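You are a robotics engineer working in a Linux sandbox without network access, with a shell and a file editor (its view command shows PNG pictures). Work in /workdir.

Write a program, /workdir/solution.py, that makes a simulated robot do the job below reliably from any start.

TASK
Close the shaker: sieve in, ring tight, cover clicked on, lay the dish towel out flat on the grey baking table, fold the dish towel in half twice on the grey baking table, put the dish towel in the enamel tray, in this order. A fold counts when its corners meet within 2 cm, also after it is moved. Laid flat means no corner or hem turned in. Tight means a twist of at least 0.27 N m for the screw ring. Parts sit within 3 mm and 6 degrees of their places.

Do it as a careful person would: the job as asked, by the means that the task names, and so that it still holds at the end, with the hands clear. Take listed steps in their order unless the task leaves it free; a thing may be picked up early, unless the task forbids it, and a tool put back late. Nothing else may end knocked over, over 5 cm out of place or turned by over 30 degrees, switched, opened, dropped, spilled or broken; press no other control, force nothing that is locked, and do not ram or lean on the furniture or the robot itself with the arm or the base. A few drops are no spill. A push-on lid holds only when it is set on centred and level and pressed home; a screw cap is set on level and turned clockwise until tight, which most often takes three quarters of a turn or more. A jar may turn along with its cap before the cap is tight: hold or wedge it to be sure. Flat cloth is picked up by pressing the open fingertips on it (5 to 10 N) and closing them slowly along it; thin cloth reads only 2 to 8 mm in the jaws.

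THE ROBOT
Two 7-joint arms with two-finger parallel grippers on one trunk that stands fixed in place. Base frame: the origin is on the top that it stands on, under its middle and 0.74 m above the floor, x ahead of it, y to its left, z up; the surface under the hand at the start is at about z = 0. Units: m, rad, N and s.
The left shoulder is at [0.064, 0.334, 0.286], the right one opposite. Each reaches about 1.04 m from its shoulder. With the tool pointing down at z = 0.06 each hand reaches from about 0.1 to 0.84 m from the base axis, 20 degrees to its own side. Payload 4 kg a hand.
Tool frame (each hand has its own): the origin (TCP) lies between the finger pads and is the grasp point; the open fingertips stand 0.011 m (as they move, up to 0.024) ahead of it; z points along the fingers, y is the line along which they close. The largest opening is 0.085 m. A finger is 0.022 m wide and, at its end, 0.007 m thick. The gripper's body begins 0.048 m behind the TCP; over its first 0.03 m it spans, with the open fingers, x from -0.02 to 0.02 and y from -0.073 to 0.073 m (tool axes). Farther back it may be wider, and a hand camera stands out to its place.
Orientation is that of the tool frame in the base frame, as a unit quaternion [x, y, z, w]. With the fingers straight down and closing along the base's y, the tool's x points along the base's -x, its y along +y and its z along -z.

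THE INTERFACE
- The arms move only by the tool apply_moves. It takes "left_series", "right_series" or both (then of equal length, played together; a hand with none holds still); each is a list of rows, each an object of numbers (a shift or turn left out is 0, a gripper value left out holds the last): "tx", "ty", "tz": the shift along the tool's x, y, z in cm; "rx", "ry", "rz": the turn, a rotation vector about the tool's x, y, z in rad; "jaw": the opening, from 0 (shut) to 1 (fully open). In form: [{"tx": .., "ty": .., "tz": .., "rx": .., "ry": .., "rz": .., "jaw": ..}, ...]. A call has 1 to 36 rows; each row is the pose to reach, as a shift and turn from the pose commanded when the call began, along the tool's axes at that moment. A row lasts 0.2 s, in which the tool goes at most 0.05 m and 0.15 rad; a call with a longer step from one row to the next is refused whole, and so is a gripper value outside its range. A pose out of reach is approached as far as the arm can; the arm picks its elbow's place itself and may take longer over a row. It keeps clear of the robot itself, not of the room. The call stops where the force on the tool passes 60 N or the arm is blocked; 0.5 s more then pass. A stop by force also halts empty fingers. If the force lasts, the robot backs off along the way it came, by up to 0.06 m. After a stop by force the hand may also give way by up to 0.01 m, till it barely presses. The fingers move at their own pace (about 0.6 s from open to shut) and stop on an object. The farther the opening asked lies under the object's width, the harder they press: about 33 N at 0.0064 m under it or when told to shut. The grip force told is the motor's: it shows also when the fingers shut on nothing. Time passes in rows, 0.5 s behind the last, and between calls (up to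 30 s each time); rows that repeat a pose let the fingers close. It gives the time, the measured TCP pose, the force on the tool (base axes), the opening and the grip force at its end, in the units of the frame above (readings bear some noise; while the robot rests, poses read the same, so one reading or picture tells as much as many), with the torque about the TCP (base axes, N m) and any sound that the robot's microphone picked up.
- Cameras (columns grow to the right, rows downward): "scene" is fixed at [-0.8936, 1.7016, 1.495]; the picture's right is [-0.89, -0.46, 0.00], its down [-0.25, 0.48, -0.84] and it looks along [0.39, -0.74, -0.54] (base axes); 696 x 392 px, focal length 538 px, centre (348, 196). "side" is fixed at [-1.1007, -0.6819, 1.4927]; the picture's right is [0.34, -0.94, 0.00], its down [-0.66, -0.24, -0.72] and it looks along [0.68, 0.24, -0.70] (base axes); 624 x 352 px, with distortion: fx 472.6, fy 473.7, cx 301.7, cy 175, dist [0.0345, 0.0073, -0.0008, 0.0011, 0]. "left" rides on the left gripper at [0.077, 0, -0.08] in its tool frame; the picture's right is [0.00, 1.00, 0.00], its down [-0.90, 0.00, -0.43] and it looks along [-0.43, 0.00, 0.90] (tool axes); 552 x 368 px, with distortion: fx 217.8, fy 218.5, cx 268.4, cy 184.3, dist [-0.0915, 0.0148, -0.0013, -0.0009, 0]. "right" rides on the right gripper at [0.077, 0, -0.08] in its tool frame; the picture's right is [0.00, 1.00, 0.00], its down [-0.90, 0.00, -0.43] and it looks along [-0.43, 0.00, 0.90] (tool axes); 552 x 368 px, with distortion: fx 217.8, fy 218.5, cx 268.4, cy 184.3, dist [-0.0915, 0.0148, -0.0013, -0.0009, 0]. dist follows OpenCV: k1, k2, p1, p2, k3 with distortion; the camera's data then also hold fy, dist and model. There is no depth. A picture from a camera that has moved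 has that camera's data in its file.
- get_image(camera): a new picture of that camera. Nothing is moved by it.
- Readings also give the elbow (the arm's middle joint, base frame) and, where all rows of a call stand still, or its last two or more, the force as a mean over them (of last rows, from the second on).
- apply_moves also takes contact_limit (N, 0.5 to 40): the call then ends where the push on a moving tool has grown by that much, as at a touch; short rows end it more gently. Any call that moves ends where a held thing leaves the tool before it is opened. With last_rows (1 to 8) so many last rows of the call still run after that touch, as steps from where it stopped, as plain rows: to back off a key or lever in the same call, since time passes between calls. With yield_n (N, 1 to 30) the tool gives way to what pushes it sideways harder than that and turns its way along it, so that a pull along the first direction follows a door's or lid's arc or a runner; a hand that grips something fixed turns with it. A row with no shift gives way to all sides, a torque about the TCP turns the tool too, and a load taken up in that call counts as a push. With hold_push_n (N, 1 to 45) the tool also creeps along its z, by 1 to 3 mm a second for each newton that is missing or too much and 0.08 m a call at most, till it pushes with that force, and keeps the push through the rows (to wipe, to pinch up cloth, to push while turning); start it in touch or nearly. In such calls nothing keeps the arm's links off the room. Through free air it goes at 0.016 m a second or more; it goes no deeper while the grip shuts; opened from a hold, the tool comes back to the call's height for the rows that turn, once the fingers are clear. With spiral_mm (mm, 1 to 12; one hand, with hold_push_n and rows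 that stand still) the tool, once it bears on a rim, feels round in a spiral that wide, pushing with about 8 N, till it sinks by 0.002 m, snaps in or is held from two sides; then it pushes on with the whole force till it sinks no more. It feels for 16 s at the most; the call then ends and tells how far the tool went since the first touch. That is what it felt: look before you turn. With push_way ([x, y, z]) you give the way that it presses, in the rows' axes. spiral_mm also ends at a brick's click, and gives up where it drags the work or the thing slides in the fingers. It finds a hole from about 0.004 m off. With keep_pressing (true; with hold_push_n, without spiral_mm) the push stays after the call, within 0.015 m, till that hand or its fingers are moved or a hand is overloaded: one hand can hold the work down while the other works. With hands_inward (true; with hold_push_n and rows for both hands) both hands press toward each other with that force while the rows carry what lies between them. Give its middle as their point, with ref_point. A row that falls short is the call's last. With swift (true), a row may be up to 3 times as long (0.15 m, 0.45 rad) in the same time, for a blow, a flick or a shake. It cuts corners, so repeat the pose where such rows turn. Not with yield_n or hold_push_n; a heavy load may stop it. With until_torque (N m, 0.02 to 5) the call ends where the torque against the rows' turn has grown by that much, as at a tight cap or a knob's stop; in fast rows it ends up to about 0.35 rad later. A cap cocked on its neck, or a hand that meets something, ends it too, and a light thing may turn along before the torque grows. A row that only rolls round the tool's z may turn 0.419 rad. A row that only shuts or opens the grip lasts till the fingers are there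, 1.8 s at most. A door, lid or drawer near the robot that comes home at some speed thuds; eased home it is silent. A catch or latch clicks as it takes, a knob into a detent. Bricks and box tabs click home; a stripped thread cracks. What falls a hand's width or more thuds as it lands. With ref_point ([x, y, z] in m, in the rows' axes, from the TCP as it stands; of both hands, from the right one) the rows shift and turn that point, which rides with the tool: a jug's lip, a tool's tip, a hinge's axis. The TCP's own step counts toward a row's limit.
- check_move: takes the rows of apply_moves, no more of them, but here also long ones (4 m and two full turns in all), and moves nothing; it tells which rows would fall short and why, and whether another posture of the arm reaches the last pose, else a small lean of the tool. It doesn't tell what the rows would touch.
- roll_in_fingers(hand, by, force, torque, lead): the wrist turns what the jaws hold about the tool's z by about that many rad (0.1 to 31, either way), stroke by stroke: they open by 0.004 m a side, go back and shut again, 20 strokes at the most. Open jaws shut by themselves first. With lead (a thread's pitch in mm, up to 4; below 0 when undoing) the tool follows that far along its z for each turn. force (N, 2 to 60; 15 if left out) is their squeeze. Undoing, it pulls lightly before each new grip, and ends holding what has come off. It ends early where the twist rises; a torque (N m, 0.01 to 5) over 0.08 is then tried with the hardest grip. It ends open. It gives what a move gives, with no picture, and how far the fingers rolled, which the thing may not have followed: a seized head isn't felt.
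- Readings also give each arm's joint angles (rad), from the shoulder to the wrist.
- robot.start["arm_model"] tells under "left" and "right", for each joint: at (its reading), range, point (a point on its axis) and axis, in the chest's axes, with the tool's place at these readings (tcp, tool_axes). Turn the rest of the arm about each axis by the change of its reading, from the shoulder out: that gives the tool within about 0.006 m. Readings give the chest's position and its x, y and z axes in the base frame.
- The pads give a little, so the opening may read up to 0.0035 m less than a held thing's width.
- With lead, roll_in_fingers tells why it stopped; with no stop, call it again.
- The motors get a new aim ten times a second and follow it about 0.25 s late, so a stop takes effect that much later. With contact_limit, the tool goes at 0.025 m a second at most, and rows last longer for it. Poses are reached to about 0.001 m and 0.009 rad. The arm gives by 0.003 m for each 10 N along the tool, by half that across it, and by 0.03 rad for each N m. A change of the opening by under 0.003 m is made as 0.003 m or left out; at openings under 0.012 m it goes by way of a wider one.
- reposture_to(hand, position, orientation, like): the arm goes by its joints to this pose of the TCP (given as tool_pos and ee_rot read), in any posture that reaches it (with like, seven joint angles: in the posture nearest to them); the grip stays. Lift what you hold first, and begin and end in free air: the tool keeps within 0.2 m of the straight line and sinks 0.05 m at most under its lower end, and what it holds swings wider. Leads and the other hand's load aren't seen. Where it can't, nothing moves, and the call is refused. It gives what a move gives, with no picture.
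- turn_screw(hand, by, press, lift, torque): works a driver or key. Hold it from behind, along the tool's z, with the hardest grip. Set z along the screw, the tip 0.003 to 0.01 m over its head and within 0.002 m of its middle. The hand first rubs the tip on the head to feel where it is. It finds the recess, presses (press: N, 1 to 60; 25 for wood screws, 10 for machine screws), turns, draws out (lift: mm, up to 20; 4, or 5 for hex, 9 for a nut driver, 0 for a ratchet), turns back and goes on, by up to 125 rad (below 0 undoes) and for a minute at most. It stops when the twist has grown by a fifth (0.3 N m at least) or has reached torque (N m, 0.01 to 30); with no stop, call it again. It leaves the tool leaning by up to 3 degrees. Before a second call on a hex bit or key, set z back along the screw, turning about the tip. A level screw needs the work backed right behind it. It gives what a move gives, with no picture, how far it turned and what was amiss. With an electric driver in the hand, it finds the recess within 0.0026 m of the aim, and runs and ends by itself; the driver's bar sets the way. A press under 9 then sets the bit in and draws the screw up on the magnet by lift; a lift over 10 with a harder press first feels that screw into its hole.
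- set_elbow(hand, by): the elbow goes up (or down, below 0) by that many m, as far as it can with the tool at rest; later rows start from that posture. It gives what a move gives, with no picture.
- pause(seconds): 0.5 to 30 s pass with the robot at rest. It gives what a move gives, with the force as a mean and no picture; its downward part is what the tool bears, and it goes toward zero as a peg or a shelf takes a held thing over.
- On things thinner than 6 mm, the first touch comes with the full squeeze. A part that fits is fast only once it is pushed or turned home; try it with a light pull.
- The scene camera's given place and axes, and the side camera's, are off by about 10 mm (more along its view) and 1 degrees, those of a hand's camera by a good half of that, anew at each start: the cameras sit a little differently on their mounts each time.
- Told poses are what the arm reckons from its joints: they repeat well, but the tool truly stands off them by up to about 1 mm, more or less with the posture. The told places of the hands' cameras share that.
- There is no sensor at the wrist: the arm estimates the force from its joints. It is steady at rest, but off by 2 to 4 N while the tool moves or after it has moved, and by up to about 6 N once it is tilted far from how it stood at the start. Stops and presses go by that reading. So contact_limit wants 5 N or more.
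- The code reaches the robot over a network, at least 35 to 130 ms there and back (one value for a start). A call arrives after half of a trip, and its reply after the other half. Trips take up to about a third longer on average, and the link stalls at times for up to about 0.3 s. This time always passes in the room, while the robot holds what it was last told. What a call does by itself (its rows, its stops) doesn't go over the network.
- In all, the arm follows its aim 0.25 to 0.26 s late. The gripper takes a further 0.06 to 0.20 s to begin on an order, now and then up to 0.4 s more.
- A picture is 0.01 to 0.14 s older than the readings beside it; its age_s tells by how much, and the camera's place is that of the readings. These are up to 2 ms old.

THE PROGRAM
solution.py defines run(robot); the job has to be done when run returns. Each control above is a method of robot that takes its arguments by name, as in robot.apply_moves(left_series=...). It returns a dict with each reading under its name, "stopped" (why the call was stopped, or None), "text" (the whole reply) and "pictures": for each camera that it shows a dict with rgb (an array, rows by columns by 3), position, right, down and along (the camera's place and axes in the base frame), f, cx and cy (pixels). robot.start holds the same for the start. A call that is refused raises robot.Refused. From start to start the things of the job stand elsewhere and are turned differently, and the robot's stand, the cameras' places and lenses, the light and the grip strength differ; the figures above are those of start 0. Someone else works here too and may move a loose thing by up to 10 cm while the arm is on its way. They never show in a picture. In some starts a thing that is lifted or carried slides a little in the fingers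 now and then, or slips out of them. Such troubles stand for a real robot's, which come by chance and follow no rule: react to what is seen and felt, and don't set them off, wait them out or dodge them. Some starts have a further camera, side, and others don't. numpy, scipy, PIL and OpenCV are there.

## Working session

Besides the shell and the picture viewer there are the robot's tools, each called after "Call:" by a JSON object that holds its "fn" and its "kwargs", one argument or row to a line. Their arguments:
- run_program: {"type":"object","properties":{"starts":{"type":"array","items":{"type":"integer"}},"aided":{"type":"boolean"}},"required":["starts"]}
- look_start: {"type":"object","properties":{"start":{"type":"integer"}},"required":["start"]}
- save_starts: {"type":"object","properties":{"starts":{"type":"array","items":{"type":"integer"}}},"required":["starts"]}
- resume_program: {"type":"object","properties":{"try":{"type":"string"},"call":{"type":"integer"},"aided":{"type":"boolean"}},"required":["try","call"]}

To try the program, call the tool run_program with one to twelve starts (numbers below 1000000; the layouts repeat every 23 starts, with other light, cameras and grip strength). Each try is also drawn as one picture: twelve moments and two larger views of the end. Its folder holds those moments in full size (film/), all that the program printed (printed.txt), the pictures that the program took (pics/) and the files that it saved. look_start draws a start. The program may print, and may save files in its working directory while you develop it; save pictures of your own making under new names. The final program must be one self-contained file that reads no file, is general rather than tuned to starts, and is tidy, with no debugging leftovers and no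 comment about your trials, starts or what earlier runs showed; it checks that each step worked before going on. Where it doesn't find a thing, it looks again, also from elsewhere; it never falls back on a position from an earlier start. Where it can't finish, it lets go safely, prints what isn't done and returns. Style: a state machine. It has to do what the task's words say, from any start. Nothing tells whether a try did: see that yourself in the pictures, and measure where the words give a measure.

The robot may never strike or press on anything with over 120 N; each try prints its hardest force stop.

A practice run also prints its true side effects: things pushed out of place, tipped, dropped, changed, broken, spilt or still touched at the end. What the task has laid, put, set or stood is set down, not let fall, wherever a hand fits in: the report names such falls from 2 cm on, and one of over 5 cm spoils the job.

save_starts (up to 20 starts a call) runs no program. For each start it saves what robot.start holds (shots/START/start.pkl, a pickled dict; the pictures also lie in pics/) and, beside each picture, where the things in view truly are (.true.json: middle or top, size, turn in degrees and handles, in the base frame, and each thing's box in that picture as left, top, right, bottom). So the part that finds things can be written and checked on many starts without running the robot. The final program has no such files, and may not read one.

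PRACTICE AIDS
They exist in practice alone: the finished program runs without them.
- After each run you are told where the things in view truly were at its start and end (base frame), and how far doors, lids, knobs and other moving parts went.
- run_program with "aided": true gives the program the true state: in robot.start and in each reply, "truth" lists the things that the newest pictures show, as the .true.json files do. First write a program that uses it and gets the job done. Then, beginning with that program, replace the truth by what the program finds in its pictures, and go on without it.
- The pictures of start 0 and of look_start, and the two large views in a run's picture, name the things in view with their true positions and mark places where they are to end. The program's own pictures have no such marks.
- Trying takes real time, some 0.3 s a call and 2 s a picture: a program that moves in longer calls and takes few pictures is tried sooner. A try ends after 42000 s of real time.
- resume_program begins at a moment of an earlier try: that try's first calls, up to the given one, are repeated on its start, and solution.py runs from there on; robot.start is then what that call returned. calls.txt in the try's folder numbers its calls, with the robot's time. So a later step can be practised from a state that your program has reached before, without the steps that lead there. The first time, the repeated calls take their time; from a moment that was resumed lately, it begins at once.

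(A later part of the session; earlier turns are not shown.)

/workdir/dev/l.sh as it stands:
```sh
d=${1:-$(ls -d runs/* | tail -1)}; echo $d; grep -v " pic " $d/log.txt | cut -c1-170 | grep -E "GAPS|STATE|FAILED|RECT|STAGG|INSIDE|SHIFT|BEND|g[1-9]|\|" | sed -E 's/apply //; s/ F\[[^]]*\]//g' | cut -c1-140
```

```bash
cd /workdir; cat dev/hooks.py | head -120; for r in 129_start205 131_start211 133_start211 134_start211 135_start211 136_start211 137_start211; do sh dev/l.sh runs/$r | grep -E "runs|GAPS|SHIFT|STATE|FAILED|BEND"; done
```

```text
def keep(arms, camera, picture, cam=None, tag=''):
    name='p%03d%s'%(arms.calls,camera[0])
    d=dict(picture); d['last']={k:v for k,v in arms.reading.items() if k not in('pictures','arm_model')}; d['truth']=arms.truth; d['cam']=camera
    if cam: d['mount']=cam.mount.copy(); d['grey']=cam.grey
    pickle.dump(d,open(name+'.pkl','wb'))
    cv2.imwrite(name+tag+'.png',picture['rgb'][:,:,::-1])
    if not tag: say(arms.calls,'pic',name)
def thing(arms,name):
    if not isinstance(name,str): name={'can':'shaker can','sieve':'sieve top','ring':'screw ring','cover':'dust cover'}[name.name]
    t=next((t for t in arms.truth or [] if t['name']==name),None)
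    return t and {k:v for k,v in t.items() if k in('centre','tilt','own_corners','lies_open','yaw')}
    
def corners(arms):
    return np.array(thing(arms,'dish towel')['own_corners'])
def gaps(arms,tag):
    t=thing(arms,'dish towel')
    if not t: return say('GAPS',tag,'unseen')
    c=np.array(t['own_corners']); D=lambda i,j:int(1000*norm(c[i]-c[j]))
    say('GAPS',tag,' '.join('(%d %d %d)'%tuple(np.round(p*1000)) for p in c),'01:%d 32:%d 03:%d 12:%d 02:%d 13:%d'%(D(0,1),D(3,2),D(0,3),D(1,2),D(0,2),D(1,3)),t.get('lies_open'))
def snap(eyes,tag,hands=HANDS):
    for h in hands:
        p=eyes.arms.call('get_image',camera=h)['pictures'][h]; keep(eyes.arms,h,p,eyes.cameras.get(h),tag)
    gaps(eyes.arms,tag)
def lowest(arms):
    t=thing(arms,'dish towel')
    if not t: return 'unseen'
    c=np.array(t['own_corners']); return 'true', int(c[:,2].argmin()), c[c[:,2].argmin()].tolist()
def draw(arms,o):
    p=o.plan; im=cv2.applyColorMap(np.clip((p.dye+0.2)*200,0,255).astype(np.uint8),cv2.COLORMAP_TURBO)
    for q,tr in zip(((o.points-p.origin)*1000).astype(int),o.true): im[q[0],q[1]]=255*tr
    t=thing(arms,'dish towel')
    for i,c in enumerate(t['own_corners'] if t else []):
        q=((np.array(c)-p.origin)*1000).astype(int); cv2.circle(im,(int(q[1]),int(q[0])),2,(255,0,255),-1)
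    for tip in o.tips():
        q=((tip.place-p.origin)*1000).astype(int); r=(q+tip.out*30).astype(int); cv2.line(im,(int(q[1]),int(q[0])),(int(r[1]),int(r[0])),(255,255,255) if tip.angle<1.9 else (0,0,0),2)
    cv2.imwrite('p%03dmap.png'%arms.calls,im[::-1,::-1]); gaps(arms,'survey')
def start_no(): return int(os.getcwd().split('start')[-1]) if 'start' in os.getcwd() else 0
def setup(robot):
    job=Job(robot); arms,eyes,sh=job.arms,job.eyes,job.shaker; f='/workdir/dev/state_%d.pkl'%start_no()
    if not os.path.exists(f):
        sh.prepare()
        pickle.dump(({h:(c.mount,c.grey) for h,c in eyes.cameras.items()},sh.can,[RING.solid(*sh.loose[RING])] if RING in sh.loose else []),open(f,'wb'))
    cams,can,red=pickle.load(open(f,'rb'))
    job.spreading,job.folding=[k(arms,eyes,Board(vec(0.135,0.16,0,0.1,0.125)),red) for k in (Spreading,Folding)]
    for h in HANDS: eyes.cameras[h].mount,eyes.cameras[h].grey=cams[h]
    return job
def peek(eyes,hand='left'):
    eyes.arms.call('get_image',camera=hand); return corners(eyes.arms)
def mm(v): return np.round(np.array(v)*1000).astype(int).tolist()
def restore(robot,run):
    import glob
    job=Job(robot); arms,eyes=job.arms,job.eyes
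    for h in HANDS:
        d=pickle.load(open(sorted(glob.glob('/workdir/runs/%s/p*%s.pkl'%(run,h[0])))[-1],'rb'))
        eyes.cameras[h].mount,eyes.cameras[h].grey=d['mount'],d['grey']
    job.spreading,job.folding=[k(arms,eyes,Board(vec(0.135,0.16,0,0.1,0.125)),[RING.solid(vec(0.196,0.125,0.087),Z)]) for k in (Spreading,Folding)]
    return job
def nearest_corner(arms,corner,out):
    t=thing(arms,'dish towel')
    if not t: return None
    c=np.array(t['own_corners']); i=int(norm(c-corner).argmin()); return 'c%d'%i, 'd', mm((corner-c[i])@out), 'z', mm(c[i,2])
runs/129_start205
GAPS survey (285 -96 16) (286 -86 16) (623 -100 3) (621 -102 3) 01:10 32:2 03:336 12:337 02:338 13:335 0.52
GAPS shut (310 -75 33) (304 -78 25) (616 -101 2) (614 -102 3) 01:10 32:2 03:306 12:313 02:308 13:311 0.46
GAPS lifted (318 -79 49) (311 -82 40) (616 -101 2) (614 -102 3) 01:11 32:2 03:300 12:307 02:302 13:305 0.45
GAPS apex (474 -78 140) (458 -80 135) (616 -101 2) (614 -102 3) 01:16 32:2 03:197 12:207 02:199 13:205 0.29
GAPS landed (592 -83 41) (585 -82 39) (620 -101 3) (617 -103 3) 01:7 32:3 03:49 12:53 02:50 13:52 0.26
GAPS open (616 -103 18) (615 -98 18) (621 -101 1) (618 -103 2) 01:5 32:3 03:16 12:18 02:17 13:17 0.26
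GAPS off (622 -101 13) (617 -101 12) (621 -101 1) (618 -103 2) 01:5 32:3 03:11 12:11 02:12 13:10 0.26
GAPS survey (622 -101 13) (617 -101 12) (621 -101 1) (618 -103 2) 01:5 32:3 03:11 12:11 02:12 13:10 0.26
runs/131_start211
GAPS survey (334 -257 3) (324 230 1) (663 245 1) (678 -247 4) 01:487 32:492 03:344 12:339 02:600 13:594 1.0
STATE first fold call 3 t 180.2
GAPS shut (336 -251 4) (328 207 1) (661 222 2) (680 -239 4) 01:458 32:461 03:344 12:333 02:573 13:568 0.95
GAPS lifted (336 -251 4) (327 200 11) (661 215 13) (680 -239 4) 01:451 32:454 03:344 12:334 02:568 13:563 0.94
GAPS drawn (330 -198 4) (324 266 16) (659 280 14) (674 -187 4) 01:464 32:467 03:344 12:335 02:580 13:572 0.96
GAPS landed (330 -197 4) (343 -160 12) (679 -149 12) (674 -190 4) 01:40 32:42 03:344 12:336 02:352 13:332 0.51
GAPS open (329 -197 3) (346 -175 20) (680 -184 15) (675 -190 1) 01:32 32:16 03:346 12:334 02:351 13:329 0.51
STATE inspect half call 20 t 200.0
GAPS survey (329 -197 2) (347 -178 21) (681 -187 12) (675 -190 1) 01:32 32:12 03:346 12:334 02:352 13:328 0.51
STATE second fold call 24 t 204.4
GAPS shut (363 -181 13) (360 -176 21) (675 -189 12) (669 -192 1) 01:9 32:12 03:306 12:315 02:312 13:310 0.47
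GAPS lifted (349 -192 6) (365 -176 35) (675 -189 12) (669 -192 1) 01:36 32:12 03:320 12:311 02:326 13:306 0.47
GAPS drawn (297 -194 6) (313 -177 36) (641 -178 12) (636 -182 1) 01:38 32:12 03:339 12:328 02:344 13:324 0.49
GAPS landed (477 -118 12) (599 -172 34) (647 -179 11) (641 -183 1) 01:135 32:12 03:176 12:53 02:180 13:54 0.26
GAPS open (476 -119 12) (639 -178 22) (647 -181 7) (641 -182 1) 01:173 32:8 03:176 12:17 02:181 13:21 0.26
STATE find tray call 41 t 225.0
STATE inspect quarter call 45 t 233.4
GAPS survey (476 -119 12) (647 -185 1) (647 -181 3) (641 -182 1) 01:183 32:6 03:176 12:4 02:182 13:6 0.26
STATE put away call 51 t 243.0
GAPS shut (482 -122 13) (640 -161 10) (645 -161 3) (640 -167 1) 01:162 32:8 03:164 12:8 02:167 13:10 0.26
GAPS lifted (483 -122 13) (638 -155 21) (652 -172 8) (647 -177 1) 01:158 32:9 03:173 12:25 02:176 13:31 0.26
FAILED put away the right fingers did not get the right layers (2.3 mm)
STATE find tray call 61 t 256.0
STATE inspect quarter call 64 t 261.0
GAPS survey (482 -122 13) (649 -162 5) (653 -174 5) (648 -178 1) 01:171 32:7 03:175 12:12 02:178 13:16 0.26
FAILED inspect quarter the corners lie 38 mm apart
STATE inspect call 71 t 272.2
runs/133_start211
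GAPS survey (334 -257 3) (324 230 1) (663 245 1) (678 -247 4) 01:487 32:492 03:344 12:339 02:600 13:594 1.0
STATE first fold call 3 t 180.2
GAPS shut (335 -249 4) (339 224 1) (652 237 2) (679 -239 4) 01:473 32:476 03:344 12:313 02:580 13:574 0.95
GAPS lifted (335 -249 4) (341 214 4) (651 231 11) (679 -239 4) 01:463 32:470 03:344 12:310 02:574 13:565 0.94
GAPS drawn (333 -205 4) (336 270 9) (654 285 15) (678 -192 4) 01:475 32:477 03:345 12:318 02:585 13:574 0.96
GAPS landed (333 -206 4) (347 -148 10) (670 -139 12) (678 -193 4) 01:59 32:55 03:345 12:323 02:343 13:334 0.5
GAPS open (333 -206 2) (342 -185 20) (674 -188 11) (678 -193 1) 01:29 32:11 03:345 12:332 02:341 13:336 0.5
STATE inspect half call 20 t 200.1
GAPS survey (333 -206 2) (342 -187 20) (674 -188 11) (678 -193 1) 01:27 32:11 03:345 12:332 02:341 13:336 0.5
STATE second fold call 24 t 205.1
GAPS shut (343 -188 1) (354 -180 25) (670 -188 11) (674 -193 1) 01:27 32:11 03:331 12:316 02:327 13:321 0.46
GAPS lifted (349 -191 14) (360 -184 36) (673 -188 11) (677 -193 1) 01:25 32:11 03:328 12:314 02:324 13:319 0.45
GAPS drawn (301 -193 17) (312 -188 38) (624 -204 11) (628 -209 1) 01:24 32:11 03:327 12:313 02:323 13:318 0.46
GAPS landed (575 -191 14) (588 -184 35) (621 -205 8) (625 -208 1) 01:25 32:8 03:54 12:47 02:48 13:55 0.24
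GAPS open (631 -195 34) (643 -185 23) (620 -207 8) (623 -210 1) 01:19 32:8 03:37 12:35 02:30 13:38 0.25
STATE find tray call 41 t 226.4
STATE inspect quarter call 45 t 234.9
GAPS survey (642 -198 11) (648 -191 1) (620 -207 6) (623 -210 1) 01:13 32:6 03:24 12:32 02:24 13:31 0.26
FAILED inspect quarter the corners lie 30 mm apart
STATE inspect call 52 t 245.6
runs/134_start211
GAPS survey (334 -257 3) (324 230 1) (663 245 1) (678 -247 4) 01:487 32:492 03:344 12:339 02:600 13:594 1.0
STATE first fold call 3 t 180.2
GAPS shut (337 -252 4) (337 224 1) (653 236 1) (681 -238 4) 01:476 32:474 03:344 12:316 02:581 13:576 0.95
GAPS lifted (337 -252 4) (339 216 3) (653 230 11) (681 -238 4) 01:468 32:468 03:344 12:314 02:576 13:568 0.94
GAPS drawn (335 -206 4) (335 272 8) (654 287 14) (679 -192 4) 01:478 32:479 03:344 12:319 02:587 13:577 0.96
GAPS landed (335 -206 4) (346 -146 7) (668 -139 15) (680 -192 4) 01:61 32:55 03:345 12:322 02:339 13:337 0.5
GAPS open (335 -206 2) (340 -187 20) (673 -189 13) (680 -192 1) 01:26 32:14 03:345 12:333 02:338 13:340 0.5
STATE inspect half call 20 t 199.9
GAPS survey (335 -206 2) (340 -187 20) (673 -190 11) (680 -192 1) 01:26 32:12 03:345 12:333 02:338 13:340 0.5
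STATE second fold call 24 t 204.4
GAPS shut (353 -183 7) (347 -175 24) (671 -190 11) (678 -192 1) 01:19 32:12 03:325 12:324 02:318 13:332 0.46
GAPS lifted (357 -186 21) (355 -180 36) (671 -190 11) (678 -192 1) 01:16 32:12 03:321 12:317 02:314 13:325 0.47
GAPS drawn (352 -188 25) (350 -182 39) (671 -190 11) (678 -192 1) 01:15 32:12 03:326 12:322 02:319 13:330 0.47
GAPS landed (627 -176 20) (625 -169 37) (678 -191 3) (684 -191 1) 01:18 32:6 03:61 12:66 02:55 13:72 0.23
GAPS open (626 -187 16) (629 -180 29) (679 -190 3) (685 -191 1) 01:15 32:6 03:61 12:57 02:54 13:63 0.23
STATE find tray call 41 t 223.9
STATE inspect quarter call 45 t 232.7
GAPS survey (626 -187 16) (629 -180 29) (679 -190 3) (685 -191 1) 01:15 32:6 03:61 12:57 02:54 13:63 0.23
FAILED inspect quarter the corners lie 19 mm apart
STATE inspect call 54 t 245.3
runs/135_start211
GAPS survey (334 -257 3) (324 230 1) (663 245 1) (678 -247 4) 01:487 32:492 03:344 12:339 02:600 13:594 1.0
STATE first fold call 3 t 180.2
GAPS shut (335 -249 4) (328 206 2) (662 224 2) (679 -238 4) 01:455 32:462 03:344 12:334 02:575 13:565 0.95
GAPS lifted (335 -249 5) (327 198 9) (661 216 10) (679 -238 4) 01:447 32:454 03:344 12:334 02:567 13:560 0.94
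GAPS drawn (336 -206 4) (325 257 16) (660 275 14) (680 -192 4) 01:463 32:467 03:344 12:335 02:580 13:572 0.96
SHIFT [3, -5, 0] corner [681, -195, 0]
GAPS hover (336 -206 4) (334 -141 36) (672 -126 33) (680 -192 4) 01:72 32:72 03:344 12:338 02:346 13:351 0.51
GAPS landed (337 -209 5) (340 -166 10) (674 -153 8) (680 -192 4) 01:43 32:39 03:343 12:334 02:341 13:341 0.51
GAPS open (337 -209 3) (342 -179 19) (675 -184 19) (680 -193 1) 01:34 32:20 03:343 12:333 02:339 13:338 0.51
GAPS stroked (333 -207 2) (340 -180 20) (672 -211 13) (677 -212 1) 01:33 32:13 03:344 12:333 02:339 13:339 0.51
STATE inspect half call 23 t 203.2
GAPS survey (333 -207 2) (340 -180 20) (672 -211 13) (677 -212 1) 01:33 32:13 03:344 12:333 02:339 13:339 0.51
STATE second fold call 29 t 212.9
GAPS shut (351 -193 1) (369 -175 17) (670 -207 13) (675 -209 1) 01:30 32:13 03:324 12:302 02:319 13:308 0.46
GAPS lifted (342 -184 1) (372 -175 29) (670 -207 13) (675 -209 1) 01:42 32:13 03:333 12:300 02:329 13:306 0.46
GAPS drawn (283 -189 1) (311 -177 31) (617 -206 13) (622 -208 1) 01:42 32:13 03:339 12:307 02:334 13:313 0.46
SHIFT [6, -2, 0] corner [623, -212, 0]
GAPS hover (539 -184 9) (563 -177 50) (619 -206 13) (623 -208 1) 01:48 32:12 03:87 12:73 02:83 13:83 0.25
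GAPS landed (558 -191 9) (590 -180 27) (625 -207 9) (628 -206 1) 01:38 32:8 03:72 12:47 02:68 13:52 0.25
GAPS open (567 -197 13) (612 -170 43) (625 -206 10) (628 -206 1) 01:60 32:9 03:62 12:50 02:58 13:57 0.26
GAPS stroked (616 -206 23) (648 -189 1) (625 -208 3) (628 -206 1) 01:42 32:4 03:25 12:29 02:22 13:26 0.27
STATE find tray call 49 t 236.8
STATE inspect quarter call 53 t 245.3
GAPS survey (616 -206 23) (648 -189 1) (625 -208 3) (628 -206 1) 01:42 32:4 03:25 12:29 02:22 13:26 0.27
GAPS survey (616 -206 23) (648 -189 1) (625 -208 3) (628 -206 1) 01:42 32:4 03:25 12:29 02:22 13:26 0.27
FAILED inspect quarter the corners do not meet
STATE inspect call 60 t 252.5
runs/136_start211
GAPS survey (334 -257 3) (324 230 1) (663 245 1) (678 -247 4) 01:487 32:492 03:344 12:339 02:600 13:594 1.0
STATE first fold call 3 t 180.2
GAPS shut (335 -251 4) (328 205 2) (663 223 3) (679 -239 4) 01:456 32:462 03:344 12:335 02:576 13:565 0.95
GAPS lifted (335 -251 4) (327 197 10) (663 216 10) (679 -239 4) 01:448 32:455 03:344 12:336 02:570 13:560 0.94
GAPS drawn (334 -205 4) (325 257 16) (661 274 15) (678 -192 4) 01:462 32:466 03:344 12:336 02:580 13:571 0.96
SHIFT [2, -5, 0] corner [679, -195, 0]
GAPS hover (334 -204 4) (337 -142 37) (673 -126 32) (678 -192 4) 01:70 32:71 03:344 12:336 02:348 13:346 0.51
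GAPS landed (334 -205 4) (336 -165 11) (674 -152 8) (678 -192 4) 01:40 32:40 03:344 12:338 02:344 13:343 0.5
GAPS open (333 -205 2) (339 -179 20) (673 -190 19) (677 -201 2) 01:32 32:20 03:344 12:334 02:340 13:339 0.5
GAPS stroked (333 -205 2) (339 -179 20) (673 -199 11) (677 -201 1) 01:32 32:10 03:344 12:334 02:340 13:339 0.5
STATE dress half call 23 t 203.5
BEND {'right': 0.0}
GAPS dressed (333 -205 2) (339 -179 20) (673 -199 11) (677 -201 1) 01:32 32:10 03:344 12:334 02:340 13:339 0.5
BEND {'right': 0.0017}
GAPS dressed (330 -209 1) (331 -206 13) (670 -202 12) (675 -202 1) 01:12 32:12 03:345 12:339 02:340 13:344 0.51
BEND {'right': 0.0}
GAPS dressed (330 -209 1) (338 -198 17) (670 -202 12) (675 -202 1) 01:20 32:12 03:345 12:332 02:340 13:337 0.51
STATE inspect half call 44 t 234.8
GAPS survey (330 -209 1) (338 -198 17) (670 -202 12) (675 -202 1) 01:20 32:12 03:345 12:332 02:340 13:337 0.51
STATE second fold call 47 t 237.4
GAPS shut (354 -197 1) (351 -190 12) (666 -201 12) (671 -201 1) 01:13 32:12 03:317 12:315 02:312 13:320 0.47
GAPS lifted (333 -206 3) (355 -191 24) (666 -201 12) (671 -201 1) 01:33 32:12 03:338 12:311 02:333 13:316 0.49
GAPS drawn (290 -208 3) (304 -194 26) (626 -198 12) (631 -198 1) 01:30 32:12 03:341 12:322 02:336 13:327 0.49
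SHIFT [4, 0, 0] corner [631, -203, 0]
GAPS hover (389 -113 3) (559 -189 47) (626 -199 12) (632 -198 1) 01:191 32:12 03:257 12:76 02:252 13:86 0.29
GAPS landed (402 -108 1) (585 -190 27) (631 -200 9) (637 -198 1) 01:202 32:10 03:251 12:50 02:246 13:58 0.29
GAPS open (400 -108 1) (632 -194 9) (631 -201 6) (637 -198 1) 01:247 32:8 03:253 12:7 02:249 13:10 0.29
GAPS stroked (400 -108 1) (634 -195 5) (632 -201 4) (637 -198 1) 01:249 32:6 03:253 12:6 02:249 13:5 0.29
STATE dress quarter call 67 t 260.7
BEND {'right': 0.0017}
GAPS dressed (400 -108 1) (620 -190 4) (632 -202 2) (637 -199 1) 01:234 32:5 03:253 12:17 02:250 13:19 0.29
BEND {'right': 0.0017}
GAPS dressed (400 -108 1) (624 -192 4) (632 -202 2) (637 -199 1) 01:239 32:5 03:253 12:12 02:250 13:15 0.29
STATE find tray call 83 t 289.6
STATE inspect quarter call 86 t 294.6
GAPS survey (400 -108 1) (624 -192 4) (632 -202 2) (637 -199 1) 01:239 32:5 03:253 12:12 02:250 13:15 0.29
GAPS survey (400 -108 1) (624 -192 4) (632 -202 2) (637 -199 1) 01:239 32:5 03:253 12:12 02:250 13:15 0.29
FAILED inspect quarter the corners do not meet
STATE inspect call 93 t 301.5
runs/137_start211
GAPS survey (334 -257 3) (324 230 1) (663 245 1) (678 -247 4) 01:487 32:492 03:344 12:339 02:600 13:594 1.0
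STATE first fold call 3 t 180.2
GAPS shut (343 -266 4) (331 225 1) (670 236 1) (676 -212 4) 01:491 32:448 03:337 12:339 02:599 13:556 0.98
GAPS lifted (343 -266 4) (331 225 1) (670 236 1) (674 -208 11) 01:491 32:444 03:336 12:339 02:599 13:552 0.97
GAPS creased (342 -265 4) (331 225 1) (670 236 1) (683 -241 2) 01:490 32:477 03:341 12:339 02:598 13:584 0.99
GAPS shut (375 -263 23) (326 211 1) (665 236 1) (683 -243 2) 01:477 32:479 03:309 12:339 02:577 13:577 0.96
GAPS lifted (372 -263 37) (326 211 1) (665 236 1) (683 -243 2) 01:477 32:479 03:313 12:339 02:579 13:577 0.96
GAPS creased (350 -271 11) (326 211 1) (665 236 1) (683 -243 2) 01:482 32:479 03:334 12:339 02:596 13:577 0.97
GAPS shut (338 -263 1) (344 216 1) (638 223 14) (682 -244 1) 01:479 32:469 03:344 12:294 02:571 13:570 0.95
GAPS lifted (338 -263 1) (343 209 1) (634 219 22) (682 -244 1) 01:472 32:465 03:344 12:291 02:566 13:565 0.94
GAPS drawn (348 -221 1) (336 262 1) (633 279 25) (690 -188 1) 01:483 32:471 03:343 12:298 02:576 13:572 0.96
SHIFT [13, -1, 0] corner [691, -191, 0]
GAPS hover (348 -221 1) (345 -137 22) (640 -112 35) (690 -188 1) 01:86 32:97 03:343 12:296 02:313 13:349 0.53
GAPS landed (360 -230 1) (362 -152 4) (649 -142 28) (693 -188 1) 01:78 32:69 03:335 12:288 02:303 13:332 0.51
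GAPS open (355 -231 1) (363 -177 35) (664 -134 24) (692 -202 1) 01:64 32:77 03:338 12:304 02:324 13:331 0.51
GAPS stroked (349 -230 1) (356 -201 23) (676 -204 21) (691 -217 1) 01:37 32:28 03:342 12:320 02:328 13:336 0.51
BEND {'right': 0.0}
GAPS dressed (349 -230 1) (356 -201 23) (676 -204 21) (691 -217 1) 01:37 32:28 03:342 12:320 02:328 13:336 0.51
BEND {'right': 0.0017}
GAPS dressed (348 -230 1) (350 -209 11) (676 -204 21) (691 -217 1) 01:23 32:28 03:343 12:326 02:329 13:341 0.51
STATE inspect half call 59 t 254.0
GAPS survey (348 -230 1) (350 -209 11) (676 -204 21) (691 -217 1) 01:23 32:28 03:343 12:326 02:329 13:341 0.51
STATE second fold call 62 t 256.5
GAPS shut (389 -229 18) (383 -205 18) (672 -205 21) (687 -217 1) 01:24 32:27 03:298 12:289 02:284 13:304 0.47
GAPS lifted (401 -227 21) (388 -205 31) (672 -205 21) (687 -217 1) 01:27 32:27 03:286 12:284 02:271 13:300 0.46
GAPS drawn (325 -234 28) (318 -210 33) (621 -192 17) (637 -201 1) 01:25 32:24 03:314 12:303 02:299 13:320 0.48
SHIFT [13, 12, 0] corner [637, -210, 0]
GAPS hover (575 -226 43) (568 -200 51) (622 -193 16) (637 -201 1) 01:28 32:22 03:78 12:64 02:63 13:85 0.25
FAILED second fold the left hand would come too near the furniture
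STATE inspect half call 80 t 280.5
GAPS survey (447 -226 1) (430 -201 6) (623 -195 15) (638 -202 1) 01:30 32:21 03:192 12:193 02:179 13:208 0.29
GAPS survey (447 -226 1) (430 -201 6) (623 -195 15) (638 -202 1) 01:30 32:21 03:192 12:193 02:179 13:208 0.29
FAILED inspect half the corners do not meet
STATE inspect call 88 t 291.0
```

```bash
cd /workdir; for d in runs/119_*; do echo $d; grep -E "STATE|FAILED|AGAIN" $d/log.txt | sed -E 's/STATE //; s/ call [0-9]+ t / /' | cut -c1-90 | tr '\n' ';' | cut -c1-1100; echo; done
```

```text
runs/119_start200
turn to towel 0.0;untangle 17.2;inspect 66.8;spread 69.0;FAILED spread a pose was out of reach;inspect 95.2;spread 109.8;FAILED spread the right fingers did not get the right layers (6.0 mm);inspect 131.6;spread 139.3;inspect 172.1;spread 177.6;inspect 212.0;spread 221.5;FAILED spread the right fingers did not get the right layers (1.2 mm);inspect 243.4;spread 251.8;inspect 280.9;untangle 283.6;inspect 357.5;spread 363.6;inspect 396.0;inspect corners 401.6;smooth 401.6;inspect 436.9;inspect corners 439.3;square up 439.3;inspect 449.3;inspect corners 454.4;square up 454.4;inspect 464.7;inspect corners 470.2;first fold 470.2;inspect half 491.5;second fold 495.2;find tray 535.5;inspect quarter 539.4;put away 548.9;inspect tray 564.1;FAILED inspect tray the corners lie 26 mm apart;take out 575.6;FAILED take out the towel is not in view;inspect 620.1;untangle 622.3;inspect 693.7;

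runs/119_start201
turn to towel 0.0;untangle 17.9;inspect 98.2;spread 100.5;inspect 128.9;inspect corners 135.2;smooth 135.2;inspect 195.9;inspect corners 209.7;square up 209.7;inspect 221.4;inspect corners 226.6;first fold 226.6;inspect half 254.8;second fold 258.5;find tray 301.3;inspect quarter 305.1;FAILED inspect quarter the corners do not meet;inspect 313.0;untangle 314.3;inspect 386.2;spread 388.5;inspect 417.4;spread 423.1;inspect 451.5;inspect corners 454.3;smooth 454.3;inspect 524.3;inspect corners 530.4;spread 530.4;inspect 562.0;inspect corners 567.6;smooth 567.6;inspect 610.1;inspect corners 612.8;first fold 612.8;inspect half 639.9;second fold 644.5;find tray 687.9;inspect quarter 691.7;put away 701.5;inspect tray 721.5;FAILED inspect tray the corners lie 40 mm apart;take out 734.8;

runs/119_start202
turn to towel 0.0;untangle 27.3;inspect 104.4;spread 106.7;inspect 139.2;inspect corners 145.1;smooth 145.1;inspect 194.3;inspect corners 200.7;spread 200.7;inspect 223.9;inspect corners 226.7;smooth 226.7;inspect 267.6;inspect corners 270.2;first fold 270.2;inspect half 298.6;second fold 303.0;find tray 346.5;inspect quarter 350.4;FAILED inspect quarter the corners lie 36 mm apart;inspect 361.7;untangle 363.0;inspect 442.7;spread 445.0;inspect 472.9;inspect corners 478.5;smooth 478.5;inspect 506.7;inspect corners 509.5;square up 509.5;inspect 520.0;inspect corners 525.2;square up 525.2;inspect 536.0;inspect corners 545.2;first fold 545.2;inspect half 568.2;second fold 571.9;find tray 614.6;inspect quarter 618.4;FAILED inspect quarter the corners lie 18 mm apart;inspect 629.9;untangle 631.4;inspect 709.5;

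runs/119_start203
turn to towel 0.0;untangle 18.1;inspect 98.5;spread 100.7;inspect 132.1;inspect corners 137.7;smooth 137.7;inspect 164.8;inspect corners 167.4;square up 167.4;inspect 177.8;inspect corners 182.9;first fold 182.9;inspect half 210.4;second fold 214.0;FAILED second fold the right fingers did not get the right layers (2.5 mm);inspect half 237.8;FAILED inspect half the corners do not meet;inspect 247.6;untangle 248.8;inspect 323.3;spread 329.3;inspect 362.2;untangle 367.8;FAILED untangle the left hand does not hold the towel;inspect 401.2;untangle 403.7;inspect 481.4;spread 487.8;inspect 521.9;inspect corners 531.4;smooth 531.4;inspect 569.1;inspect corners 571.6;spread 571.6;inspect 601.0;inspect corners 603.7;smooth 603.7;inspect 643.8;

runs/119_start204
turn to towel 0.0;untangle 17.6;FAILED untangle stopped in row 19 (right hand): the held thing left the tool; the commande;inspect 95.6;untangle 97.9;inspect 143.9;spread 146.3;inspect 175.0;spread 184.3;inspect 215.7;spread 221.4;inspect 252.7;inspect corners 258.3;smooth 258.3;inspect 304.6;inspect corners 307.1;spread 307.1;inspect 332.8;inspect corners 339.7;smooth 339.7;inspect 383.3;inspect corners 389.5;spread 389.5;FAILED spread the left fingers did not get the right layers (0.6 mm);inspect 406.4;inspect corners 409.5;smooth 409.5;inspect 443.4;inspect corners 445.9;spread 445.9;inspect 476.5;inspect corners 482.1;smooth 482.1;inspect 536.2;spread 542.2;inspect 567.5;inspect corners 570.7;smooth 570.7;inspect 599.5;inspect corners 602.2;first fold 602.2;inspect half 625.5;second fold 629.0;FAILED second fold the right fingers did not get the right layers (2.6 mm);inspect half 653.5;FAILED inspect half the corners do not meet;inspect 663.0;

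runs/119_start205
turn to towel 0.0;untangle 16.9;inspect 91.0;spread 93.2;inspect 119.9;inspect corners 125.5;smooth 125.5;inspect 152.3;inspect corners 154.9;square up 154.9;inspect 165.3;inspect corners 170.6;first fold 170.6;inspect half 197.1;second fold 201.6;FAILED second fold the right fingers did not get the right layers (2.3 mm);inspect half 225.0;FAILED inspect half the corners do not meet;inspect 234.6;untangle 236.1;inspect 351.6;spread 357.5;inspect 387.2;spread 392.9;FAILED spread a pose was out of reach;inspect 417.2;spread 436.1;inspect 463.4;spread 466.7;inspect 493.3;inspect corners 496.1;smooth 496.1;inspect 524.6;inspect corners 538.1;square up 538.1;inspect 549.9;inspect corners 555.0;first fold 555.0;inspect half 576.7;second fold 580.2;find tray 617.2;inspect quarter 621.1;put away 630.6;inspect tray 645.8;

runs/119_start206
turn to towel 0.0;untangle 17.1;inspect 98.4;spread 100.7;inspect 129.7;spread 132.3;inspect 155.5;spread 163.4;inspect 186.2;inspect corners 192.9;smooth 192.9;inspect 240.3;spread 242.7;inspect 264.8;inspect corners 272.0;smooth 272.0;FAILED smooth the towel's corner is not in view;inspect 309.4;spread 311.7;inspect 338.7;inspect corners 345.0;smooth 345.0;inspect 385.6;inspect corners 387.8;first fold 387.8;inspect half 409.1;second fold 413.4;find tray 453.7;inspect quarter 457.6;FAILED inspect quarter the corners do not meet;inspect 464.2;untangle 465.5;inspect 546.5;spread 548.6;inspect 577.1;spread 586.9;inspect 614.9;spread 620.4;inspect 646.1;

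runs/119_start207
turn to towel 0.0;untangle 16.5;inspect 94.9;spread 97.2;inspect 131.0;spread 136.6;inspect 169.4;inspect corners 179.5;smooth 179.5;inspect 220.2;inspect corners 222.7;square up 222.7;inspect 233.2;inspect corners 238.4;first fold 238.4;inspect half 261.0;second fold 264.6;find tray 307.4;inspect quarter 311.3;put away 321.5;inspect tray 336.9;FAILED inspect tray the corners lie 26 mm apart;take out 347.5;FAILED take out the towel is not in view;inspect 391.0;untangle 393.3;inspect 473.8;untangle 476.1;inspect 557.1;spread 559.4;inspect 593.4;spread 602.9;inspect 629.7;inspect corners 636.2;smooth 636.2;inspect 719.4;

runs/119_start208
turn to towel 0.0;untangle 17.9;inspect 94.1;spread 96.4;inspect 125.5;spread 131.1;inspect 162.3;inspect corners 172.4;smooth 172.4;inspect 199.2;inspect corners 201.9;square up 201.9;inspect 212.4;inspect corners 217.6;square up 217.6;inspect 228.4;inspect corners 233.9;first fold 233.9;inspect half 261.4;second fold 265.1;find tray 303.3;inspect quarter 307.1;put away 317.0;inspect tray 331.9;FAILED inspect tray the corners lie 19 mm apart;take out 342.4;inspect 417.9;spread 420.1;inspect 453.5;inspect corners 459.2;smooth 459.2;inspect 485.8;inspect corners 488.4;square up 488.4;inspect 498.9;inspect corners 504.0;square up 504.0;inspect 514.3;inspect corners 519.5;first fold 519.5;inspect half 541.8;second fold 546.2;find tray 588.2;inspect quarter 592.2;FAILED inspect quarter the corners do not meet;inspect 606.0;untangle 607.3;inspect 742.1;

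runs/119_start209
turn to towel 0.0;untangle 17.1;inspect 97.4;untangle 99.8;inspect 184.3;untangle 186.6;inspect 263.1;spread 265.4;inspect 298.2;inspect corners 308.0;smooth 308.0;inspect 346.2;inspect corners 348.7;square up 348.7;inspect 359.2;inspect corners 364.4;square up 364.4;inspect 375.0;inspect corners 380.5;first fold 380.5;inspect half 407.9;second fold 411.5;FAILED second fold the right fingers did not get the right layers (2.4 mm);inspect half 435.7;FAILED inspect half the corners do not meet;inspect 445.3;untangle 446.6;FAILED untangle stopped in row 15 (left hand): the held thing left the tool; the commanded;inspect 582.2;untangle 587.9;FAILED untangle the towel could not be pinched up;inspect 608.3;untangle 610.6;FAILED untangle the towel could not be pinched up;inspect 631.0;untangle 633.3;FAILED untangle the towel could not be pinched up;inspect 654.1;

runs/119_start210
turn to towel 0.0;untangle 17.0;inspect 93.5;spread 95.7;inspect 127.1;spread 132.6;inspect 161.2;spread 168.4;inspect 196.1;inspect corners 198.9;smooth 198.9;inspect 233.8;inspect corners 240.0;spread 240.0;inspect 264.7;inspect corners 267.8;smooth 267.8;inspect 322.9;inspect corners 325.2;spread 325.2;inspect 352.4;inspect corners 359.2;smooth 359.2;inspect 404.9;inspect corners 407.2;spread 407.2;inspect 438.4;inspect corners 448.4;smooth 448.4;inspect 501.5;inspect corners 503.9;first fold 503.9;inspect half 525.6;second fold 529.1;FAILED second fold the right fingers did not get the right layers (2.4 mm);inspect half 553.4;FAILED inspect half the corners do not meet;inspect 562.7;untangle 564.0;inspect 694.1;

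runs/119_start211
turn to towel 0.0;untangle 15.9;inspect 64.8;spread 67.1;inspect 95.7;spread 101.4;inspect 129.1;inspect corners 132.3;smooth 132.3;inspect 160.5;inspect corners 163.4;square up 163.4;inspect 174.0;inspect corners 179.4;first fold 179.4;inspect half 207.2;second fold 211.7;find tray 254.7;inspect quarter 258.5;FAILED inspect quarter the corners do not meet;inspect 266.2;untangle 267.6;inspect 353.3;spread 355.8;FAILED spread the right fingers did not get the right layers (12.5 mm);inspect 374.1;spread 382.4;FAILED spread the right fingers did not get the right layers (11.3 mm);inspect 400.8;spread 409.9;inspect 440.9;inspect corners 450.6;smooth 450.6;inspect 490.0;spread 492.7;inspect 520.1;inspect corners 526.0;smooth 526.0;inspect 556.4;inspect corners 562.9;square up 562.9;inspect 573.4;inspect corners 578.7;first fold 578.7;inspect half 608.0;second fold 611.6;find tray 654.8;inspect quarter 658.6;FAILED inspect quarter the corners do not meet;inspect 673.2;
```

```bash
cd /workdir; for s in 200 201 205 207 208; do echo $s; grep -E "STATE|GAPS|STAGGER" runs/119_start$s/log.txt | awk '/STATE inspect quarter/{p=1} /STATE (take out|untangle)/{p=0} p' | cut -c1-130; done; ls runs/137_start211 | tr '\n' ' '
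```

```text
200
STATE inspect quarter call 309 t 539.4
GAPS survey (550 45 1) (540 56 1) (544 56 2) (548 53 11) 01:14 32:10 03:12 12:4 02:12 13:13 0.26
STAGGER left 5 [[549, 52], [548, 51], [544, 53]] [545, 53, 0] [[0.135, -0.991, 0.0], [-0.997, -0.073, 0.0]]
STATE put away call 315 t 548.9
GAPS shut (527 34 1) (515 43 1) (519 44 2) (521 40 11) 01:15 32:10 03:13 12:4 02:12 13:12 0.24
GAPS towed (234 -544 5) (213 -540 5) (212 -541 7) (215 -545 15) 01:21 32:9 03:21 12:2 02:22 13:11 0.25
STATE inspect tray call 323 t 564.1
GAPS survey (234 -544 5) (213 -540 5) (212 -540 7) (216 -545 15) 01:21 32:10 03:20 12:2 02:22 13:11 0.26
STAGGER right 26 [[215, -545], [237, -550], [212, -541]] [229, -534, 0] [[0.426, -0.905, 0.0], [-0.887, -0.462, 0.0]]
201
STATE inspect quarter call 173 t 305.1
GAPS survey (558 58 1) (341 2 1) (398 168 8) (547 57 10) 01:224 32:185 03:14 12:175 02:194 13:213 0.34
GAPS survey (558 58 1) (341 2 1) (398 168 8) (547 57 10) 01:224 32:185 03:14 12:175 02:194 13:213 0.34
STATE inspect call 180 t 313.0
GAPS survey (558 58 1) (341 2 1) (398 168 8) (547 57 10) 01:224 32:185 03:14 12:175 02:194 13:213 0.34
STATE inspect quarter call 425 t 691.7
GAPS survey (551 53 10) (549 57 3) (560 52 5) (549 12 1) 01:8 32:41 03:42 12:12 02:10 13:45 0.26
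STAGGER left 12 [[550, 58], [557, 52], [547, 57]] [560, 57, 0] [[0.004, -1.0, 0.0], [-0.994, -0.106, 0.0]]
STATE put away call 431 t 701.5
GAPS shut (526 39 14) (534 51 3) (545 46 6) (537 6 1) 01:18 32:41 03:37 12:12 02:21 13:45 0.25
GAPS towed (183 -529 36) (183 -520 41) (200 -516 36) (214 -514 5) 01:10 32:34 03:46 12:18 02:21 13:47 0.26
STATE inspect tray call 439 t 721.5
GAPS survey (183 -529 36) (183 -520 41) (200 -516 36) (214 -514 5) 01:10 32:34 03:46 12:18 02:21 13:47 0.27
STAGGER right 40 [[175, -515], [215, -514], [213, -514]] [194, -496, 0] [[0.608, -0.794, 0.0], [-0.755, -0.656, 0.0]]
205
STATE inspect quarter call 373 t 621.1
GAPS survey (551 56 9) (548 53 14) (553 44 2) (551 56 6) 01:6 32:12 03:2 12:15 02:14 13:9 0.26
STAGGER left 5 [[549, 60], [547, 56], [547, 56]] [551, 58, 0] [[0.081, -0.997, 0.0], [-0.996, -0.085, 0.0]]
STATE put away call 379 t 630.6
GAPS shut (530 46 9) (527 41 14) (534 34 2) (531 45 6) 01:7 32:12 03:3 12:15 02:14 13:9 0.24
GAPS towed (213 -518 15) (217 -523 17) (224 -520 7) (214 -517 12) 01:6 32:11 03:3 12:12 02:13 13:8 0.24
STATE inspect tray call 387 t 645.8
GAPS survey (214 -517 15) (218 -522 17) (224 -520 7) (214 -516 12) 01:6 32:11 03:3 12:11 02:13 13:8 0.26
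STAGGER right 18 [[219, -518], [224, -523], [206, -522]] [217, -515, 0] [[0.553, -0.833, 0.0], [-0.809, -0.588, 0.0]]
207
STATE inspect quarter call 184 t 311.3
GAPS survey (550 40 1) (527 39 1) (552 52 5) (550 50 9) 01:23 32:4 03:12 12:28 02:12 13:26 0.26
STAGGER left 1 [[548, 53], [549, 52], [548, 53]] [548, 56, 0] [[0.12, -0.993, 0.0], [-0.992, -0.123, 0.0]]
STATE put away call 190 t 321.5
GAPS shut (535 29 1) (512 27 1) (532 38 6) (529 37 9) 01:23 32:4 03:12 12:23 02:10 13:21 0.24
GAPS towed (285 -514 5) (271 -499 5) (268 -503 12) (268 -506 13) 01:20 32:3 03:20 12:8 02:21 13:11 0.25
STATE inspect tray call 198 t 336.9
GAPS survey (286 -514 5) (271 -499 5) (268 -503 12) (268 -506 13) 01:21 32:3 03:21 12:8 02:22 13:11 0.26
STAGGER right 26 [[267, -505], [284, -521], [270, -500]] [288, -504, 0] [[-0.193, -0.981, 0.0], [-0.993, 0.121, 0.0]]
208
STATE inspect quarter call 183 t 307.1
GAPS survey (549 53 9) (548 60 5) (552 58 5) (553 46 3) 01:8 32:12 03:10 12:4 02:7 13:15 0.26
STAGGER left 5 [[545, 60], [546, 58], [542, 61]] [547, 56, 0] [[0.099, -0.995, 0.0], [-0.993, -0.12, 0.0]]
STATE put away call 189 t 317.0
GAPS shut (525 41 11) (534 54 11) (538 53 5) (541 41 3) 01:15 32:12 03:17 12:7 02:18 13:16 0.25
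GAPS towed (292 -509 15) (305 -496 14) (313 -499 7) (315 -513 8) 01:18 32:14 03:24 12:11 02:24 13:20 0.25
STATE inspect tray call 197 t 331.9
GAPS survey (293 -509 15) (305 -495 14) (313 -499 7) (316 -513 8) 01:18 32:14 03:24 12:11 02:23 13:21 0.27
STAGGER right 19 [[295, -505], [313, -501], [313, -501]] [314, -503, 0] [[-0.163, -0.987, 0.0], [-0.993, 0.119, 0.0]]
STATE inspect quarter call 360 t 592.2
GAPS survey (558 42 1) (537 70 4) (558 39 3) (558 44 14) 01:35 32:12 03:13 12:37 02:3 13:34 0.27
GAPS survey (558 42 1) (537 70 4) (558 39 3) (558 44 14) 01:35 32:12 03:13 12:37 02:3 13:34 0.27
STATE inspect call 368 t 606.0
GAPS survey (558 42 1) (537 70 4) (558 39 3) (558 44 14) 01:35 32:12 03:13 12:37 02:3 13:34 0.27
calls.txt film film.png log.txt p002l.pkl p002l.png p003map.png p003r.pkl p003r.png p008r.pkl p008rshut.png p010r.pkl p010rlifted.png p013r.pkl p013rcreased.png p018r.pkl p018rshut.png p020r.pkl p020rlifted.png p023r.pkl p023rcreased.png p028l.pkl p028lshut.png p029r.pkl p029rshut.png p031l.pkl p031llifted.png p032r.pkl p032rlifted.png p034r.pkl p034rdrawn.png p036l.pkl p036l.png p038l.pkl p038llanded.png p039r.pkl p039rlanded.png p041r.pkl p041ropen.png p043r.pkl p043rstroked.png p051r.pkl p051rdressed.png p059r.pkl p059rdressed.png p061l.pkl p061l.png p062map.png p062r.pkl p062r.png p067l.pkl p067lshut.png p068r.pkl p068rshut.png p070l.pkl p070llifted.png p071r.pkl p071rlifted.png p073r.pkl p073rdrawn.png p075r.pkl p075r.png p083l.pkl p083l.png p084map.png p084r.pkl p084r.png p086l.pkl p086l.png p087map.png p087r.pkl p087r.png pics printed.txt solution.py 
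```

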